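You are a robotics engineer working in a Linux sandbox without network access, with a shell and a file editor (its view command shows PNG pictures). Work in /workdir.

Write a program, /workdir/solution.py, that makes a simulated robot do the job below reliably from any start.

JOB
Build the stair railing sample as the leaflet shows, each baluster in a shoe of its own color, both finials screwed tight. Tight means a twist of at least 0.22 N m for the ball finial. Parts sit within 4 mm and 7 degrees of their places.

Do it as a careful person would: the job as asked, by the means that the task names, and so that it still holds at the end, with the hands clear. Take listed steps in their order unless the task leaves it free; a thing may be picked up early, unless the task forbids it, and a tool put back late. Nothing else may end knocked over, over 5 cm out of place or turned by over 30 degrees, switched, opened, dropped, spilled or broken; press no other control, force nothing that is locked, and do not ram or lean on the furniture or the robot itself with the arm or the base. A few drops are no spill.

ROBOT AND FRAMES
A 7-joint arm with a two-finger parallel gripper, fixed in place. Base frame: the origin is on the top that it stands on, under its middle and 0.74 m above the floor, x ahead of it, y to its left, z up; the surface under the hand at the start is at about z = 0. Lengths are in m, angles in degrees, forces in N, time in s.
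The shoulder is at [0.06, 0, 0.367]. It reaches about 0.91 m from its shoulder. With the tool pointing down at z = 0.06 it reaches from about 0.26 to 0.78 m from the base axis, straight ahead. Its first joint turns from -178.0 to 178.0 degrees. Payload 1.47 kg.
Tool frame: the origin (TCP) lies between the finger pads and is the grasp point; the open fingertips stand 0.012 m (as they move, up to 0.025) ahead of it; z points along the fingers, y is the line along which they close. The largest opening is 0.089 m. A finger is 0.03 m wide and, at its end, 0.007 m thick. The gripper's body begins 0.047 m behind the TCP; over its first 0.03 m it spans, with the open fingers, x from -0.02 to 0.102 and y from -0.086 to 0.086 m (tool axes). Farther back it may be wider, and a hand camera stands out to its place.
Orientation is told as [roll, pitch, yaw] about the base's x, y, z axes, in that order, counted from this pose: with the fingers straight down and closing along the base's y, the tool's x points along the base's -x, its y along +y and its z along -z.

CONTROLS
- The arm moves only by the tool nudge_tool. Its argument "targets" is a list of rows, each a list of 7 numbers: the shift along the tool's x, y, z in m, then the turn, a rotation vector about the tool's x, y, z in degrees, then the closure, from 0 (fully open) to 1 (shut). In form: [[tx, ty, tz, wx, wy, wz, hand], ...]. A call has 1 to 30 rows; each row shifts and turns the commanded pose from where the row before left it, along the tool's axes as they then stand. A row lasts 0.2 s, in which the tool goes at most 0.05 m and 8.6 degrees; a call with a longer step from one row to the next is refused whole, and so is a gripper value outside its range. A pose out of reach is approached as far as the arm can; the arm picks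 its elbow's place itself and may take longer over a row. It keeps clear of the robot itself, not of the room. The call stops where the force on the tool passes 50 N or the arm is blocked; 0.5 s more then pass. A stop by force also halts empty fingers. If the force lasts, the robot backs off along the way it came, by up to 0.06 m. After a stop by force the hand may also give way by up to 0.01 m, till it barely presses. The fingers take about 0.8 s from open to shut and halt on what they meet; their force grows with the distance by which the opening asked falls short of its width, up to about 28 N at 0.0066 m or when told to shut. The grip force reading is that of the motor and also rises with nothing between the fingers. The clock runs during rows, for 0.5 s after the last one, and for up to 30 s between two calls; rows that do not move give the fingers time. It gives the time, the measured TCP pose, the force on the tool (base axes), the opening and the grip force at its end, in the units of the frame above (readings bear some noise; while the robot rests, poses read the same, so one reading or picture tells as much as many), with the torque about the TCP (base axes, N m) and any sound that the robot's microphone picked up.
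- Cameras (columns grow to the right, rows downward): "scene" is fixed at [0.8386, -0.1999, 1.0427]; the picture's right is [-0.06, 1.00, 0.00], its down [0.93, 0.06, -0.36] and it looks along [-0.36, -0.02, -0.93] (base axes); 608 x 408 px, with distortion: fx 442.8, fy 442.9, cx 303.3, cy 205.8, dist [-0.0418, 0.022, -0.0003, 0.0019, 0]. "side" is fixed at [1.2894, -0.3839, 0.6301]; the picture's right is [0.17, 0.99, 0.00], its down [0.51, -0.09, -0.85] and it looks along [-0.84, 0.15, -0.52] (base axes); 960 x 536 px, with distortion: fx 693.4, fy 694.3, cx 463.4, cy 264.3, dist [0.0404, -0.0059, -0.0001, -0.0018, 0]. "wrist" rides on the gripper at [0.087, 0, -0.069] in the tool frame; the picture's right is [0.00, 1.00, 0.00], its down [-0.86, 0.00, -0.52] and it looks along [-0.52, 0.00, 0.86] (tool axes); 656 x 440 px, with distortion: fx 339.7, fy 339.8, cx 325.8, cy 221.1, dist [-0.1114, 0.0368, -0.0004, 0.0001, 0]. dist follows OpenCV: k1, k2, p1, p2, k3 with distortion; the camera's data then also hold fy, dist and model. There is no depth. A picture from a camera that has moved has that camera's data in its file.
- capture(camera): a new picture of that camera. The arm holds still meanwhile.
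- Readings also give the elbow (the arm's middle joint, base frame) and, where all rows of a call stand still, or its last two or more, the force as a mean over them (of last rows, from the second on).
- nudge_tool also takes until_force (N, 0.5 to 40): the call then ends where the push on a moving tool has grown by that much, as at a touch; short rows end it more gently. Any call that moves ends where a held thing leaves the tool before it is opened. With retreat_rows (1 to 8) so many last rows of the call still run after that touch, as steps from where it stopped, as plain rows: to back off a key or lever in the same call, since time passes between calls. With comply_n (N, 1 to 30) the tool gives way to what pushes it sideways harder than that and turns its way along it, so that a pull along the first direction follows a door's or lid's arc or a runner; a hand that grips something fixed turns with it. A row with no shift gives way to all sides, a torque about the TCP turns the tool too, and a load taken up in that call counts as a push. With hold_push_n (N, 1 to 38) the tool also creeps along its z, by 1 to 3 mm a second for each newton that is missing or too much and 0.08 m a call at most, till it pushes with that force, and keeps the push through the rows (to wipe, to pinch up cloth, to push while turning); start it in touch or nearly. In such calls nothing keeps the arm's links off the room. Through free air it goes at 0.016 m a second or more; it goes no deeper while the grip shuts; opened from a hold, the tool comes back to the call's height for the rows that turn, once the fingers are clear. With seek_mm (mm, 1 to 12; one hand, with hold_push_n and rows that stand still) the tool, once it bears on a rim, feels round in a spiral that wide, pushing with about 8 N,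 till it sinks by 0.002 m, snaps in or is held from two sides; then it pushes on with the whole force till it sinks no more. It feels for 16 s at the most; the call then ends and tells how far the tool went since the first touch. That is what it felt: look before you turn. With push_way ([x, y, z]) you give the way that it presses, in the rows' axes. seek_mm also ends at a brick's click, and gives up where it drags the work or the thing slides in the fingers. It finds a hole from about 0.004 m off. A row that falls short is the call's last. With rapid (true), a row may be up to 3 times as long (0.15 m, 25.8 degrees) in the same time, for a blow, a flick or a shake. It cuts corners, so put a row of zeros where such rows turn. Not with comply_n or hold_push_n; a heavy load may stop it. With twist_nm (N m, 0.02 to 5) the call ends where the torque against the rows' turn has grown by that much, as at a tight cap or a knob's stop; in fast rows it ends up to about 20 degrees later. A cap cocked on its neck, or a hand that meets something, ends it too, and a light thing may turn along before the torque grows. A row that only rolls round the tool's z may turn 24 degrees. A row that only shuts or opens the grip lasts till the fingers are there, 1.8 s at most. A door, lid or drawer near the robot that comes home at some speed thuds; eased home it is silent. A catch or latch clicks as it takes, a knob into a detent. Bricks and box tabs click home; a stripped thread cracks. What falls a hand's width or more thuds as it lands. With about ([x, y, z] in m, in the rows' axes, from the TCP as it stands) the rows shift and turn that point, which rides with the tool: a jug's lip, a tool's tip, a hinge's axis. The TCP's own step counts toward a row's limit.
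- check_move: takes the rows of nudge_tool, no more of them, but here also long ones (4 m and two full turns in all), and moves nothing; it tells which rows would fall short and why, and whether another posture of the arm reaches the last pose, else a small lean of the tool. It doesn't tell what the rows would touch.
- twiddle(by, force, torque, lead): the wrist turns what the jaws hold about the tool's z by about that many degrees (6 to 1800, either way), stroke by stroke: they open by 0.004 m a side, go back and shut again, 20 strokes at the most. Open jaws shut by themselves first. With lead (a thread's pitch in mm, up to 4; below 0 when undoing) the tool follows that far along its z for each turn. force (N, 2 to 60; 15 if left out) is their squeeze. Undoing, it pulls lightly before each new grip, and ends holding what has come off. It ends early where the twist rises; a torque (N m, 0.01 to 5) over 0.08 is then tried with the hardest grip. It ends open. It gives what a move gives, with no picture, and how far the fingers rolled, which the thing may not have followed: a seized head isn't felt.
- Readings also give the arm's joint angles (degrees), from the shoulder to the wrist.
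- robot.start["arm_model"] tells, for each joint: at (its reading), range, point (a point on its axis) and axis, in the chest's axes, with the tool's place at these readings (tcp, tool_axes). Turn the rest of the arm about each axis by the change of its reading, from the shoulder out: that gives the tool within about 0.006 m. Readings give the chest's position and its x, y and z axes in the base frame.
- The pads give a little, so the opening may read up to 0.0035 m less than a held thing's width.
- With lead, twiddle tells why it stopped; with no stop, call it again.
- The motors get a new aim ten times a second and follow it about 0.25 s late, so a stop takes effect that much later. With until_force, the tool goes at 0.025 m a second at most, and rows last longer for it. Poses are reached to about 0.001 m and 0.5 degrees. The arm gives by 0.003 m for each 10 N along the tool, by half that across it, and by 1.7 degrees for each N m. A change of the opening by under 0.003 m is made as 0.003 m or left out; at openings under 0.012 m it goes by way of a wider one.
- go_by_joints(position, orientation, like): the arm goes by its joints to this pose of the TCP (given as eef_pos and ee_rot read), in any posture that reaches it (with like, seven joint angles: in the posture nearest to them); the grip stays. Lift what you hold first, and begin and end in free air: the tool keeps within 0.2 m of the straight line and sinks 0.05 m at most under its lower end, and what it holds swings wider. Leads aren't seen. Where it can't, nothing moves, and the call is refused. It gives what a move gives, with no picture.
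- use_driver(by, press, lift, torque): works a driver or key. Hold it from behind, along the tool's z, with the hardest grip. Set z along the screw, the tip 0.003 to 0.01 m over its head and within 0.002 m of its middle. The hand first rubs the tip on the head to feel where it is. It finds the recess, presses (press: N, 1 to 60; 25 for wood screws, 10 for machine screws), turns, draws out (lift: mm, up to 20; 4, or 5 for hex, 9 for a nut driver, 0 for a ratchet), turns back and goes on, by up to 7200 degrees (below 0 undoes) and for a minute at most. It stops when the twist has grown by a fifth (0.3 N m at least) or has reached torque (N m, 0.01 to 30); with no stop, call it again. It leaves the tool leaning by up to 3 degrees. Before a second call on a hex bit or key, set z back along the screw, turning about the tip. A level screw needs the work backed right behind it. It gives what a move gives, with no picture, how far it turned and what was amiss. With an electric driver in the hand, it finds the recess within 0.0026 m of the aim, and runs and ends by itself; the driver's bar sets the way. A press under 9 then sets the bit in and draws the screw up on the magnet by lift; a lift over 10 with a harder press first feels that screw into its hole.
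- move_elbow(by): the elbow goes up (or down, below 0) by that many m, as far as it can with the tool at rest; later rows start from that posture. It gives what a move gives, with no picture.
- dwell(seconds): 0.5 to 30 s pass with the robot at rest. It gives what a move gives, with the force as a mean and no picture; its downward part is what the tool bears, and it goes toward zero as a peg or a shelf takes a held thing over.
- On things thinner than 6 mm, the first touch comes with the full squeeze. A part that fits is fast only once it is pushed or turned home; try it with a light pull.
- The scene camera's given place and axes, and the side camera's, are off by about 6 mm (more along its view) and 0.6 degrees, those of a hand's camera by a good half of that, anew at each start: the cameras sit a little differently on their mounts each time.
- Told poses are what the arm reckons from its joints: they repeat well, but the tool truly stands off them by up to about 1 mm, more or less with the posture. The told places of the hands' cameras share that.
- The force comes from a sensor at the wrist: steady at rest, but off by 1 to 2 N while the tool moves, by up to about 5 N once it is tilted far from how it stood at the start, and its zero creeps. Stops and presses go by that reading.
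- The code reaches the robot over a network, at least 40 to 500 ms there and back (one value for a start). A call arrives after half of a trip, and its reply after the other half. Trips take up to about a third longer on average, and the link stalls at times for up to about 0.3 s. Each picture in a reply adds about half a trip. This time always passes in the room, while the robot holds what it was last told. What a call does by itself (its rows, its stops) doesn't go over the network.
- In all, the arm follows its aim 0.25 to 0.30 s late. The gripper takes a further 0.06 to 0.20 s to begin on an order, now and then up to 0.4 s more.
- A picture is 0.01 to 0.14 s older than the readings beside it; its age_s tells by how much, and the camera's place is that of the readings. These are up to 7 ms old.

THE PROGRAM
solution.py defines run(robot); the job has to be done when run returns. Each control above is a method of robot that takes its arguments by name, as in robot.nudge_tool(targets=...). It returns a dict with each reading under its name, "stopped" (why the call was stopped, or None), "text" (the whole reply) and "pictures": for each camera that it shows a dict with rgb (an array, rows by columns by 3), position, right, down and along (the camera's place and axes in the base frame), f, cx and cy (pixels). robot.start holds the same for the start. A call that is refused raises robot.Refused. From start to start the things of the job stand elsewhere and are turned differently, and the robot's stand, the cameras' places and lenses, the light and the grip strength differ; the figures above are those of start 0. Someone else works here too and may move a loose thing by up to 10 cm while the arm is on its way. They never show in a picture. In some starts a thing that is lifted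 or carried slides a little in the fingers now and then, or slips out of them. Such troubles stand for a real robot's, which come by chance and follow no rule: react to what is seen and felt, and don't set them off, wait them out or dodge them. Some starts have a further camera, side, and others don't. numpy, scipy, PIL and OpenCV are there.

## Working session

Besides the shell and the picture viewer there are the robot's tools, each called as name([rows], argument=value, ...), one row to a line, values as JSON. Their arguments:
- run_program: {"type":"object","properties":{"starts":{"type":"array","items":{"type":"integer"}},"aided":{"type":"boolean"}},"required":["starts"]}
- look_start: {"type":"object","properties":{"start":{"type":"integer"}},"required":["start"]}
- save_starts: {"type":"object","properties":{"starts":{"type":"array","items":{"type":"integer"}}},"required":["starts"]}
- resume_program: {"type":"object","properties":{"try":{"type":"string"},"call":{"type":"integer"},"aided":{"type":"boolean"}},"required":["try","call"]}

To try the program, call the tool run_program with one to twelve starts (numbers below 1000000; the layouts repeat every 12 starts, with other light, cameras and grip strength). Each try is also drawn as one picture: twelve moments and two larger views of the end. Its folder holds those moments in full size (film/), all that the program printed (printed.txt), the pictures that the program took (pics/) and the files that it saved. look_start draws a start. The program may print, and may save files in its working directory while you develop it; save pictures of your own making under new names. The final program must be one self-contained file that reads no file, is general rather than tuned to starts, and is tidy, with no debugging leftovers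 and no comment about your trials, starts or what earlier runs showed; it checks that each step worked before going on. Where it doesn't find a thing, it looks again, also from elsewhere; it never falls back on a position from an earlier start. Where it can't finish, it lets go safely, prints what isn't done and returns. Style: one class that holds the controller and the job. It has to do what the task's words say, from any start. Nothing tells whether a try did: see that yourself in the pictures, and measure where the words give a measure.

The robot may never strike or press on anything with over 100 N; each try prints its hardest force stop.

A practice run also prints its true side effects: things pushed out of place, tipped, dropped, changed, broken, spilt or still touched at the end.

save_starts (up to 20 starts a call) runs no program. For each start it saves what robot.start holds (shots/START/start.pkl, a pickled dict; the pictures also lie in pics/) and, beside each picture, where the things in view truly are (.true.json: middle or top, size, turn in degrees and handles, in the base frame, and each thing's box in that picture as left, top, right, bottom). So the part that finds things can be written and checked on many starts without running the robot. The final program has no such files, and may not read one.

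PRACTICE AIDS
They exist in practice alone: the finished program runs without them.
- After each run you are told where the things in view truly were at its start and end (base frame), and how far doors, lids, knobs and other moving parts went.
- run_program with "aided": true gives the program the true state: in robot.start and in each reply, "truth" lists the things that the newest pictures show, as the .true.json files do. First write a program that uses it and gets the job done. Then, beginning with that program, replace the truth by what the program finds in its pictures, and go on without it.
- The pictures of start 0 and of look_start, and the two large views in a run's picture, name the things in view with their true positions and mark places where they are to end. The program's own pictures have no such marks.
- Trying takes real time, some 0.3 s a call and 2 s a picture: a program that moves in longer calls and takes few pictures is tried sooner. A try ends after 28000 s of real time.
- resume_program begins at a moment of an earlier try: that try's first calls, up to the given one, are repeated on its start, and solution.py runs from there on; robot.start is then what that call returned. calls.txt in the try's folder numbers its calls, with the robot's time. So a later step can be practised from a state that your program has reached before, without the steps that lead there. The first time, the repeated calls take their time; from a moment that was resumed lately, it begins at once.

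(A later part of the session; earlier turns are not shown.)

```bash
cd /workdir/dev; cat parts/00_head.py parts/10_geom.py parts/20_kin.py parts/30_shapes.py
```

```text
"""Builds the stair railing sample: shoes, balusters, handrail and finials, in the leaflet's order.

Everything is found by fitting the parts' known shapes to camera pictures. The arm's postures and
ways are planned against a box model of what was found, and every step is checked by sight or touch.
"""
from types import SimpleNamespace

import cv2
import numpy as np
from numpy.linalg import inv, norm
from scipy.spatial.transform import Rotation


# ---------------------------------------------------------------- poses

EX, EY, EZ = np.eye(3)


def pose(rotation=None, position=(0, 0, 0)):
    """4 x 4 pose, or a stack of them."""
    rotation = np.eye(3) if rotation is None else np.asarray(rotation)
    position = np.asarray(position, float)
    out = np.zeros(np.broadcast_shapes(rotation.shape[:-2], position.shape[:-1]) + (4, 4))
    out[..., :3, :3], out[..., :3, 3], out[..., 3, 3] = rotation, position, 1
    return out


def spin(axis, angle):
    """Rotation matrices about axis 0, 1 or 2 (radians)."""
    angle = np.asarray(angle, float)
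    out = np.zeros(angle.shape + (3, 3))
    i, j = (axis + 1) % 3, (axis + 2) % 3
    out[..., axis, axis] = 1
    out[..., i, i] = out[..., j, j] = np.cos(angle)
    out[..., j, i] = np.sin(angle)
    out[..., i, j] = -np.sin(angle)
    return out


def shift(x=0.0, y=0.0, z=0.0):
    return pose(None, np.stack(np.broadcast_arrays(x, y, z), -1))


def turn(axis, degrees):
    return pose(spin(axis, np.radians(degrees)))


def twist(vector):
    """Pose from a shift and a rotation vector."""
    return pose(Rotation.from_rotvec(vector[3:]).as_matrix(), vector[:3])


def untwist(frame):
    return np.r_[frame[:3, 3], Rotation.from_matrix(frame[:3, :3]).as_rotvec()]


def carry(frames, points):
    """Points given in each frame, expressed in the frames' parent."""
    return points @ np.swapaxes(frames[..., :3, :3], -1, -2) + frames[..., None, :3, 3]


def blend(a, b, share):
    return pose(a[:3, :3] @ Rotation.from_rotvec(untwist(inv(a) @ b)[3:] * share).as_matrix(),
                a[:3, 3] + share * (b[:3, 3] - a[:3, 3]))


def gap(a, b):
    """Distance (m) and angle (degrees) between two poses."""
    step = untwist(inv(a) @ b)
    return norm(step[:3]), np.degrees(norm(step[3:]))


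def heading(frame, axis=0):
    return np.degrees(np.arctan2(frame[1, axis], frame[0, axis]))


def dot(a, b):
    return np.einsum("...i,...i", a, b)


def unit(vectors):
    return vectors / np.sqrt(dot(vectors, vectors) + 1e-30)[..., None]


def grid(*axes):
    return np.stack(np.meshgrid(*axes, indexing="ij"), -1).reshape(-1, len(axes))


# ---------------------------------------------------------------- the arm

DOWN = turn(1, 180)
SHOULDER = np.array([0.06, 0.0, 0.367])
UPPER_ARM = np.array([0.0525, 0.0, 0.293])
FOREARM = np.array([-0.0775, 0.0, 0.3425])
WRIST_TO_TCP = np.array([-0.076, 0.0, 0.2468])
JOINT_RANGE = np.radians([[-175, 175], [-116, 118], [-175, 175], [-3, 181],
                          [-175, 175], [-95, 178], [-175, 175]])


def forward(joints):
    """Tool poses and the frames of the seven links for a stack of postures."""
    rotation, origin, links = np.eye(3), SHOULDER, []
    for i, offset in enumerate((0, 0, 0, UPPER_ARM, FOREARM, 0, WRIST_TO_TCP)):
        if np.ndim(offset):
            origin = origin + rotation @ offset
        rotation = rotation @ spin(1 if i % 2 else 2, joints[..., i])
        links.append(pose(rotation, origin))
    return links[-1] @ turn(2, 180), links


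def jacobian(links):
    """Tool velocity per joint rate; turns count with a lever of 0.3 m."""
    tcp = links[-1][..., :3, 3]
    columns = []
    for i, link in enumerate(links):
        axis = link[..., :3, 1 if i % 2 else 2]
        columns.append(np.concatenate([np.cross(axis, tcp - link[..., :3, 3]), 0.3 * axis], -1))
    return np.stack(columns, -1)


def postures(tools, step=6.0):
    """All postures that reach each tool pose, sampled over the last joint: (pose index, joints)."""
    q7 = np.radians(np.arange(-168, 169, step))
    index = np.repeat(np.arange(len(tools)), 2 * len(q7))
    side = np.tile(np.repeat([1.0, -1.0], len(q7)), len(tools))
    q7 = np.tile(q7, 2 * len(tools))
    r6 = tools[index, :3, :3] @ spin(2, -q7 - np.pi)
    span = tools[index, :3, 3] - r6 @ WRIST_TO_TCP - SHOULDER
    upper, fore = norm(UPPER_ARM), norm(FOREARM)
    bend = ((span ** 2).sum(1) - upper ** 2 - fore ** 2) / (2 * upper * fore)
    q4 = np.arccos(np.clip(bend, -1, 1)) + np.arcsin(UPPER_ARM[0] / upper) - np.arcsin(FOREARM[0] / fore)
    seen = spin(1, -q4) @ UPPER_ARM + FOREARM
    y6 = r6[:, :, 1]
    flat = span - (span * y6).sum(1, keepdims=True) * y6
    cos = seen[:, 2] / np.maximum(norm(flat, axis=1), 1e-9)
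    sin = side * np.sqrt(np.clip(1 - cos ** 2, 0, 1))
    z4 = cos[:, None] * unit(flat) + sin[:, None] * np.cross(y6, unit(flat))
    x4 = (span - seen[:, 2:] * z4) / seen[:, :1]
    r4 = np.stack([x4, np.cross(z4, x4), z4], -1)
    r3, r56 = r4 @ spin(1, -q4), np.swapaxes(r4, 1, 2) @ r6
    joints = np.stack([np.arctan2(r3[:, 1, 2], r3[:, 0, 2]), np.arccos(np.clip(r3[:, 2, 2], -1, 1)),
                       np.arctan2(r3[:, 2, 1], -r3[:, 2, 0]), q4, np.arctan2(-r56[:, 0, 1], r56[:, 1, 1]),
                       np.arctan2(-r56[:, 2, 0], r56[:, 2, 2]), q7], 1)
    real = (np.abs(bend) < 1) & (np.abs(cos) < 1)
    joints, index = joints[real], index[real]
    mirrored = joints * [1, -1, 1, 1, 1, 1, 1]
    mirrored[:, [0, 2]] -= np.pi * np.sign(mirrored[:, [0, 2]])
    joints, index = np.vstack([joints, mirrored]), np.tile(index, 2)
    inside = joint_margin(joints) > np.radians(6)
    return index[inside], joints[inside]


def joint_margin(joints):
    return np.minimum(joints - JOINT_RANGE[:, 0], JOINT_RANGE[:, 1] - joints).min(-1)


def follow(joints, tools, rounds=5):
    """The least joint change that brings each posture to its tool pose, and whether it gets there."""
    for _ in range(rounds):
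        now, links = forward(joints)
        lean = 0.5 * np.cross(now[:, :3, :3], tools[:, :3, :3], axis=1).sum(2)
        error = np.concatenate([tools[:, :3, 3] - now[:, :3, 3], 0.3 * lean], 1)
        rates = jacobian(links)
        back = np.swapaxes(rates, 1, 2)
        change = (back @ np.linalg.solve(rates @ back + 1e-5 * np.eye(6), error[..., None]))[..., 0]
        joints = joints + change / np.maximum(1, np.abs(change).max(1, keepdims=True) / 0.25)
    return joints, norm(error, axis=1) < 1e-3


# ---------------------------------------------------------------- the things and the room

COLORS = ("black", "gold", "silver", "copper")
POCKETS = (-0.084, -0.028, 0.028, 0.084)
POST_X, POST_WIDTH, POST_TOP, STUD_TOP = 0.142, 0.040, 0.156, 0.195
TREAD_TOP, POCKET_FLOOR, HOLE_FLOOR = 0.030, 0.027, 0.010
SHOE_WIDTH, SHOE_HEIGHT = 0.030, 0.020
BAR_WIDTH, BAR_HALF, TWIST_PERIOD = 0.012, 0.078, 0.02
RAIL_WIDTH, RAIL_HEIGHT = 0.048, 0.028
BALL_RADIUS, BALL_CENTRE, FINIAL_HEIGHT = 0.018, 0.029, 0.047
TABLE_HALF, LEAFLET_SLOPE = np.array([0.6, 0.35]), 63

SHOES, BARS = [f"{color} shoe" for color in COLORS], [f"{color} bar" for color in COLORS]
FINIALS = ["first finial", "second finial"]

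# The parts in the leaflet's order, with their places in the frame of the tread.
PLACES = {**{shoe: shift(x, 0, POCKET_FLOOR) for shoe, x in zip(SHOES, POCKETS)},
          **{bar: shift(x, 0, HOLE_FLOOR + BAR_HALF) for bar, x in zip(BARS, POCKETS)},
          "rail": shift(z=POST_TOP),
          **{finial: shift(x, 0, POST_TOP + RAIL_HEIGHT) for finial, x in zip(FINIALS, (-POST_X, POST_X))}}

# Rounded boxes in each thing's frame: middle, half sizes, radius of the edges[, degrees of slope].
SOLIDS = {
    "tread": [[0, 0, 0.015, 0.175, 0.055, 0.015, 0.004]] + [
        [x, 0, *rest] for x in (-POST_X, POST_X) for rest in (
            (0.045, 0.024, 0.024, 0.015, 0), (0.093, 0.020, 0.020, 0.063, 0),
            (0.170, 0.004, 0.004, 0.025, 0.004))],
    "shoe": [[0, 0, 0.00625, 0.015, 0.015, 0.00625, 0], [0, 0, 0.01, 0.0105, 0.0105, 0.01, 0]],
    "twisted": [[0, 0, 0, 0.006, 0.006, BAR_HALF, 0], [0, 0, 0, 0.0085, 0.0085, 0.042, 0.008]],
    "knuckle": [[0, 0, 0, 0.006, 0.006, BAR_HALF, 0], [0, 0, 0, 0.0115, 0.0115, 0.021, 0.006]],
    "rail": [[0, 0, 0.014, 0.170, 0.024, 0.014, 0.005]],
    "finial": [[0, 0, BALL_CENTRE] + [BALL_RADIUS] * 4, [0, 0, 0.006, 0.017, 0.017, 0.006, 0.006]],
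    "rest": [[0, y, 0.006, 0.1, 0.007, 0.006, 0] for y in (-0.055, 0.055)] + [
        [x, 0, 0.002, 0.006, 0.055, 0.002, 0] for x in (-0.05, 0.05)],
    "leaflet": [[0, -0.011, 0.1235, 0.215, 0.155, 0.028, 0, LEAFLET_SLOPE], [0, 0.05, 0.09, 0.215, 0.05, 0.09, 0]],
    "finger": [[0, 0.0035, -0.02, 0.0155, 0.0035, 0.02, 0]],
    "table": [[0, 0, -0.5, 3, 3, 0.5, 0], [0, 0.85, 0.5, 3, 0.5, 2, 0],
              [1.12, 0, 0, 0.5, 1, 0.11, 0], [1.15, 0.25, 0, 0.5, 0.15, 0.3, 0]],
    "stand": [[0, 0.04, 0.087, 0.14, 0.18, 0.014, 0], [0, 0.04, 0.03, 0.11, 0.11, 0.16, 0.11],
              [0.06, 0, 0.2, 0.066, 0.066, 0.16, 0.06], [-0.1, 0.18, 0.5, 0.04, 0.04, 0.45, 0.04]],
}
SOLIDS = {kind: np.array([(*box, 0)[:8] for box in boxes], float) for kind, boxes in SOLIDS.items()}

# The turns under which a thing looks the same.
QUARTERS = turn(2, [0, 90, 180, 270])
SYMMETRIES = {"shoe": QUARTERS, "rail": turn(2, [0, 180]), "finial": turn(2, np.arange(0, 360, 15)),
              "twisted": np.concatenate([QUARTERS, turn(0, 180) @ QUARTERS])}
SYMMETRIES["knuckle"], SYMMETRIES["rest"] = SYMMETRIES["twisted"], SYMMETRIES["rail"]

# Spheres that cover the arm: link, middle, radius.
ARM = np.array([
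    (1, 0, 0.06, 0, 0.062), (1, 0, 0.1, 0, 0.055), (1, 0, 0.095, 0.07, 0.05), (1, 0, 0.06, 0.125, 0.055),
    (1, 0, 0, 0.19, 0.055), (2, 0.02, 0, 0.25, 0.056), (2, 0.0525, 0.03, 0.293, 0.056),
    (3, 0, -0.02, 0, 0.058), (3, 0, -0.08, 0, 0.052), (3, -0.04, -0.075, 0.05, 0.045),
    (3, -0.075, -0.045, 0.075, 0.05), (3, -0.0775, 0, 0.085, 0.05), (3, -0.0775, 0, 0.145, 0.048),
    (4, 0, 0, -0.145, 0.047), (4, 0, -0.025, -0.1, 0.044), (4, 0, -0.047, -0.05, 0.038),
    (4, 0, -0.042, 0, 0.046), (5, 0, 0.025, 0, 0.048), (5, -0.04, 0.025, 0, 0.048),
    (5, -0.076, 0.02, -0.01, 0.048), (5, -0.076, 0, 0, 0.046), (5, -0.076, 0, 0.045, 0.046)])
FULL_OPENING = 0.0887


def kind_of(name):
    """Things are named like "gold shoe", "gold bar", "first finial" or "rail"."""
    *color, kind = name.split()
    if kind == "bar":
        return "twisted" if color[0] in ("black", "silver") else "knuckle"
    return kind


def variants(name, frames):
    """All frames in which a thing stands just as in one of these."""
    return (frames[..., None, :, :] @ SYMMETRIES[kind_of(name)]).reshape(-1, 4, 4)


def fingertip(opening):
    """How far the fingertips stand ahead of the TCP."""
    return np.sqrt(0.055 ** 2 - (opening / 2 - 0.0089) ** 2) - 0.030


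def hand_spheres(opening):
    """Spheres (x, y, z, radius) that cover the gripper and its camera, in the tool's frame."""
    pad = [(x, 0.0035, z, 0.0035) for x in np.linspace(-0.012, 0.012, 4) for z in -np.arange(0.0035, 0.04, 0.008)]
    corners = [(x, y, 0, 0) for x in (-0.0155, 0.0155) for y in (0, 0.007)]
    back = [(x, 0.008, z, 0.005) for x in (-0.005, 0.005) for z in (-0.012, -0.022, -0.032)]
    link = [(0, 0.011, -0.046, 0.012), (0, 0.023, -0.056, 0.013), (0, 0.034, -0.068, 0.014)]
    finger = np.array(pad + corners + back + link) + [0, opening / 2, fingertip(opening), 0]
    body = [(0, y, -0.069, 0.022) for y in (-0.03, 0, 0.03)] + [
        (0, -0.018, -0.103, 0.036), (0, 0.018, -0.103, 0.036), (0, 0, -0.135, 0.044), (0, 0, -0.168, 0.052),
        (-0.037, 0, -0.1, 0.023), (0.06, 0, -0.105, 0.02), (0.091, -0.008, -0.083, 0.026),
        (0.091, 0.008, -0.083, 0.026)]
    return np.vstack([finger, finger * [1, -1, 1, 1], body])


def thing_spheres(kind, frame):
    """Spheres that fill a thing which stands at this frame."""
    spheres = []
    for box in SOLIDS[kind]:
        radius = box[3:6].min()
        middles = grid(*[np.linspace(radius - h, h - radius, int(np.ceil(h / radius - 0.05))) for h in box[3:6]])
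        spheres.append(np.c_[carry(frame, middles + box[:3]), np.full(len(middles), radius)])
    return np.vstack(spheres)


def solids_of(things):
    """The boxes of these things: frames, half sizes without the rounding, radii."""
    frames = np.array([frame for name, frame in things.items() for _ in SOLIDS[kind_of(name)]])
    boxes = np.vstack([SOLIDS[kind_of(name)] for name in things])
    return frames @ pose(None, boxes[:, :3]) @ turn(0, boxes[:, 7]), boxes[:, 3:6] - boxes[:, 6:7], boxes[:, 6]


def box_distance(points, frame, half, radius):
    outside = np.abs((points - frame[:3, 3]) @ frame[:3, :3]) - half
    x, y, z = outside[..., 0], outside[..., 1], outside[..., 2]
    inside = np.minimum(np.maximum(np.maximum(x, y), z), 0)
    return np.sqrt(np.maximum(x, 0) ** 2 + np.maximum(y, 0) ** 2 + np.maximum(z, 0) ** 2) + inside - radius


def clearance(frames, spheres, solids, limit=0.05):
    """Least distance, up to a limit, between the solids and the spheres carried by each frame."""
    flat = frames.reshape(-1, 4, 4)
    middle = (spheres[:, :3].min(0) + spheres[:, :3].max(0)) / 2
    extent = (norm(spheres[:, :3] - middle, axis=1) + spheres[:, 3]).max()
    middles, points = carry(flat, middle[None])[:, 0], carry(flat, spheres[:, :3])
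    least = np.full(len(flat), limit)
    for box in zip(*solids):
        near = (box_distance(middles, *box) - extent < least) & (least > -0.01)
        if near.any():
            least[near] = np.minimum(least[near], (box_distance(points[near], *box) - spheres[:, 3]).min(1))
    return least.reshape(frames.shape[:-2])


def arm_clearance(links, things, load):
    """Least distance of the arm from the things, and of the hand and its load from the arm."""
    room = {name: frame for name, frame in things.items() if name != "stand"}
    pole = [part[-1:] for part in solids_of({"stand": things["stand"]})]
    least = np.inf
    for link in range(1, 6):
        spheres = ARM[ARM[:, 0] == link, 1:]
        for solids in (solids_of(room), pole) if link < 3 else (solids_of(things),):
            least = np.minimum(least, clearance(links[link], spheres, solids))
    big = load[(load[:, 3] > 0.0055) | (load[:, 3] == 0)]
    hand = carry(links[6] @ turn(2, 180), big[:, :3])
    for link, x, y, z, radius in ARM[ARM[:, 0] < 5]:
        middle = carry(links[int(link)], np.array([[x, y, z]]))
        least = np.minimum(least, (norm(hand - middle, axis=-1) - big[:, 3]).min(-1) - radius + 0.012 * (link == 4))
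    return least
```

```bash
cd /workdir/dev; cat parts/40_plan.py
```

```text
# ---------------------------------------------------------------- grips and ways

def covered(grips, width, points):
    """For each grip, the share of these points on a thing's side that the pads cover."""
    side = carry(inv(grips), points)
    return ((np.abs(side[..., 0]) < 0.0155) & (side[..., 2] < fingertip(width))).mean(1)


def shoe_grips():
    """Grips on two of a shoe's straight sides; the more of a side the pads cover, the better."""
    pitch, depth, across = grid(np.arange(-176, 181, 8), np.arange(-0.006, 0.0121, 0.001), [-0.008, 0, 0.008]).T
    grips = shift(z=0.00625) @ DOWN @ turn(1, pitch) @ shift(across, 0, depth - fingertip(SHOE_WIDTH))
    cover = covered(grips, SHOE_WIDTH, grid(np.linspace(-0.014, 0.014, 15), [0], np.linspace(0.0005, 0.012, 12)))
    good = cover > 0.2
    return grips[good], 4 * (1 - cover[good]), pitch[good]


def bar_grips(alongs, upright):
    """Grips across a baluster; to stand it upright, the hand camera has to sight along it to its tip."""
    pitch, along, depth = grid(np.arange(-40, 36, 5), alongs, np.arange(-0.002, 0.0141, 0.002)).T
    grips = shift(z=along) @ turn(1, -90) @ turn(1, -pitch) @ shift(z=depth - fingertip(BAR_WIDTH))
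    cover = covered(grips, BAR_WIDTH, grid(np.linspace(-0.0055, 0.0055, 12), [0], np.linspace(-BAR_HALF, BAR_HALF, 79)))
    cost = 8 * (1 - cover / cover.max()) + 60 * (0.014 - depth) + 60 * np.abs(along - alongs[0])
    return grips, cost + (np.abs(pitch - 20) / 8 + 4 * (pitch < 15) if upright else np.abs(pitch) / 20), pitch


def rail_grips():
    pitch, along = grid(np.arange(-40, 41, 10), [0, -0.015, 0.015, -0.03, 0.03]).T
    lowest = 0.005 + 0.0155 * np.abs(np.sin(np.radians(pitch)))
    grips = shift(along, 0, lowest) @ DOWN @ turn(1, pitch) @ shift(z=-fingertip(RAIL_WIDTH))
    return grips, np.abs(pitch) / 20 + 60 * np.abs(along), pitch + along


def finial_grips(pitches):
    pitch, depth = grid(pitches, np.arange(0.006, 0.0231, 0.002)).T
    grips = shift(z=BALL_CENTRE - 0.004 * (pitch != 0)) @ DOWN @ turn(1, pitch) @ shift(z=depth - fingertip(0.036))
    return grips, 150 * (0.023 - depth) + (pitch > 0), pitch


def finial_end_grips():
    """Grips on a lying finial's foot and crown, for where there is no room at its sides."""
    depth, flip = grid(np.arange(0.006, 0.0141, 0.002), [-90, 90]).T
    grips = shift(z=FINIAL_HEIGHT / 2) @ turn(0, flip) @ shift(z=depth - fingertip(FINIAL_HEIGHT))
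    return grips, 150 * (0.023 - depth), flip


def rest_grips():
    """Grips on one of the rest's two battens."""
    pitch, along, side = grid(np.arange(-45, 46, 15), np.arange(-0.104, 0.105, 0.0104), [-0.055, 0.055]).T
    lowest = np.where(np.abs(np.abs(along) - 0.05) < 0.02, 0.006, 0.0025) + 0.0155 * np.abs(np.sin(np.radians(pitch)))
    grips = shift(along, side, lowest) @ DOWN @ turn(1, pitch) @ shift(z=-fingertip(0.014))
    cover = covered(grips, 0.014, grid(np.arange(-0.097, 0.0971, 0.001), [0], np.linspace(0, 0.0105, 12)))
    good = cover > 0.03
    return grips[good], (0.2 / np.maximum(cover, 0.03) + 20 * np.abs(along))[good], np.flatnonzero(good)


def post_grips():
    """Grips on one of the tread's posts; the lower, the better for dragging it."""
    pitch, facing, height = grid(np.arange(-90, 91, 15), [0, 90, 180, 270], np.arange(0.08, 0.141, 0.02)).T
    grips = shift(POST_X, 0, height) @ turn(2, facing) @ DOWN @ turn(1, pitch) @ shift(z=0.008 - fingertip(POST_WIDTH))
    return grips, 40 * (height - 0.08), np.arange(len(grips))


def rail_presses():
    """Tool poses with the parted fingertips just above the rail's top, lined up with its length."""
    pitch, along = grid(np.arange(-45, 46, 15), [0, -0.03, 0.03]).T
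    lowest = RAIL_HEIGHT + 0.003 + 0.0155 * np.abs(np.sin(np.radians(pitch)))
    grips = shift(along, 0, lowest) @ turn(2, 90) @ DOWN @ turn(1, pitch) @ shift(z=-fingertip(RAIL_WIDTH + PLAY))
    return grips, np.abs(pitch) / 20 + 40 * np.abs(along), np.arange(len(grips))


# For each kind: its width between the fingers, and how far above its place it is lined up.
WIDTH = {"shoe": SHOE_WIDTH, "twisted": BAR_WIDTH, "knuckle": BAR_WIDTH, "rail": RAIL_WIDTH, "finial": 0.036,
         "rest": 0.014, "tread": POST_WIDTH}
RISE = {"shoe": 0.015, "twisted": 0.05, "knuckle": 0.05, "rail": 0.05, "finial": 0.025}
LIFT = 0.015                       # how far a thing is lifted straight up when it is taken
PLAY, LETTING_GO = 0.016, 0.008    # how much wider than a thing the fingers part before and after a grip
# The grips for putting a part in its place, for only moving it, and for sliding a thing on the table.
GRIPS = {"shoe": shoe_grips(), "rail": rail_grips(), "finial": finial_grips([0]),
         **dict.fromkeys(("twisted", "knuckle"), bar_grips([0.058, 0.052, 0.064], True))}
MOVING_GRIPS = {"shoe": [GRIPS["shoe"]], "rail": [GRIPS["rail"]],
                "finial": [finial_grips(np.arange(-120, 121, 5)), finial_end_grips()],
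                **dict.fromkeys(("twisted", "knuckle"), [bar_grips([0.058, 0.07], False)])}
SLIDING_GRIPS = {"rest": rest_grips(), "tread": post_grips(), "rail": rail_presses()}


def width_of(name, grip):
    return FINIAL_HEIGHT if name in FINIALS and abs(grip[2, 1]) > 0.7 else WIDTH[kind_of(name)]


def backed_off(tools, distances):
    """For each tool pose, the poses that lie these distances behind it."""
    return tools[..., None, :, :] @ shift(z=-np.asarray(distances))


def empty_path(tools):
    """The open hand's way out from a grip."""
    return backed_off(tools, [0, 0.025, 0.05, 0.075])


def loaded_path(tools, rise):
    """The hand's way out from a grip with the thing: up, then back."""
    return np.concatenate([tools[..., None, :, :], backed_off(shift(z=rise) @ tools, [0, 0.03, 0.06])], -3)


def ways(paths, things, load, keep=30):
    """Postures in which the arm runs freely along each path of tool poses.

    Returns the path's index, the posture at the path's end, and a cost for cramped postures.
    """
    index, joints = postures(paths[:, 0])
    cost = np.zeros(len(index))
    for step in range(paths.shape[1]):
        if not len(index):
            break
        joints, there = follow(joints, paths[index, step], 4 if step else 1)
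        links = forward(joints)[1]
        room, margin = arm_clearance(links, things, load), np.degrees(joint_margin(joints))
        agility = np.linalg.svd(jacobian(links), compute_uv=False)[:, -1]
        cost = np.maximum(cost, 100 * np.maximum(0.04 - room, 0) + np.maximum(25 - margin, 0) / 8
                          + 0.15 / np.maximum(agility, 1e-3))
        good = np.flatnonzero(there & (room > 0.008) & (margin > 5) & (agility > 0.02))
        if not step:
            good = good[np.lexsort((cost[good], index[good]))]
            good = good[np.arange(len(good)) - np.searchsorted(index[good], index[good]) < keep]
        index, joints, cost = index[good], joints[good], cost[good]
    return index, joints, cost


def travel(a, b):
    """Cost of going between postures."""
    return norm((a - b) * [1, 1, 0.8, 0.8, 0.5, 0.5, 0.3], axis=-1)


def sway(a, b):
    """Cost of carrying a thing between postures: the more the tool tilts and strays on the way, the higher."""
    stray = forward((a + b) / 2)[0] - (forward(a)[0] + forward(b)[0]) / 2
    return travel(a, b) + norm(stray[..., :3, :], axis=-2) @ [0, 1, 5, 10]


def arches(start, goal):
    """Series of postures that take the tool to the goal without swaying it, over higher and higher arches."""
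    shares = np.linspace(0, 1, 4 + int(np.abs(goal - start).max() / 0.4))
    straight = np.array([blend(forward(start)[0], forward(goal)[0], share) for share in shares])
    outward = unit((straight[:, :3, 3] - SHOULDER) * [1, 1, 0])
    for rise, wide in sorted(grid(np.arange(0, 0.25, 0.04), [0, 0.06, 0.12]), key=sum):
        tools = pose(None, (1 - (2 * shares[:, None] - 1) ** 4) * (rise * EZ + wide * outward)) @ straight
        stops, there = follow(np.linspace(start, goal, len(shares)), tools, 8)
        if there.all() and joint_margin(stops[1:-1]).min() > 0.08 and np.abs(np.diff(stops, axis=0)).max() < 0.9:
            yield list(stops)


def route(start, goal, room, rng, steady):
    """Postures between which straight joint moves keep clear; room(postures) gives the clearance."""
    ends = np.array([start, goal])
    spare = np.minimum(room(ends) - 0.002, 0.7 * room(ends))

    def advance(a, b):
        """The posture up to which the straight way from a to b is clear."""
        line = np.linspace(a, b, 2 + int(np.abs(a - b).max() / 0.012))
        clear = room(line) > np.minimum(0.025, (spare + 0.06 * travel(line[:, None], ends)).min(1))
        return b if clear.all() else line[int(0.8 * np.argmin(clear))]

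    def grow(tree, target):
        branch = min(tree, key=lambda stops: travel(stops[-1], target))
        tree.append(branch + [advance(branch[-1], target)])
        return tree[-1]

    def shorten(stops):
        if len(stops) == 1:
            return []
        farthest = next(k for k in range(len(stops) - 1, 0, -1) if k == 1 or advance(stops[0], stops[k]) is stops[k])
        return [stops[farthest]] + shorten(stops[farthest:])

    for stops in arches(start, goal) if steady else ():
        if all(advance(a, b) is b for a, b in zip(stops, stops[1:])):
            return stops[1:]
    if advance(start, goal) is goal:
        return [goal]
    trees, raised = ([[start]], [[goal]]), ends
    for attempt in range(900):
        if attempt < 10:
            raised = follow(raised, shift(z=0.025) @ forward(raised)[0])[0]
            target = raised[attempt % 2]
        else:
            guesses = start + rng.random((60, 1)) * (goal - start) + min(0.15 + attempt / 150, 1.5) * rng.normal(size=(60, 7))
            target = guesses[np.argmax((room(guesses) > 0.028) & (joint_margin(guesses) > 0.1))]
        one = grow(trees[attempt % 2], np.clip(target, *(JOINT_RANGE + [0.05, -0.05]).T))
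        other = grow(trees[1 - attempt % 2], one[-1])
        if other[-1] is one[-1]:
            return shorten((one + other[-2::-1])[::-1 if attempt % 2 else 1])
    return None


def near_chord(start, goal):
    """Whether the tool stays near the straight line in a straight joint move."""
    track = forward(np.linspace(start, goal, 13))[0][:, :3, 3]
    bulge = norm(track - np.linspace(track[0], track[-1], 13), axis=1).max()
    return bulge < 0.1 and track[:, 2].min() > track[[0, -1], 2].min() - 0.025 and np.abs(goal - start).max() < 2
```

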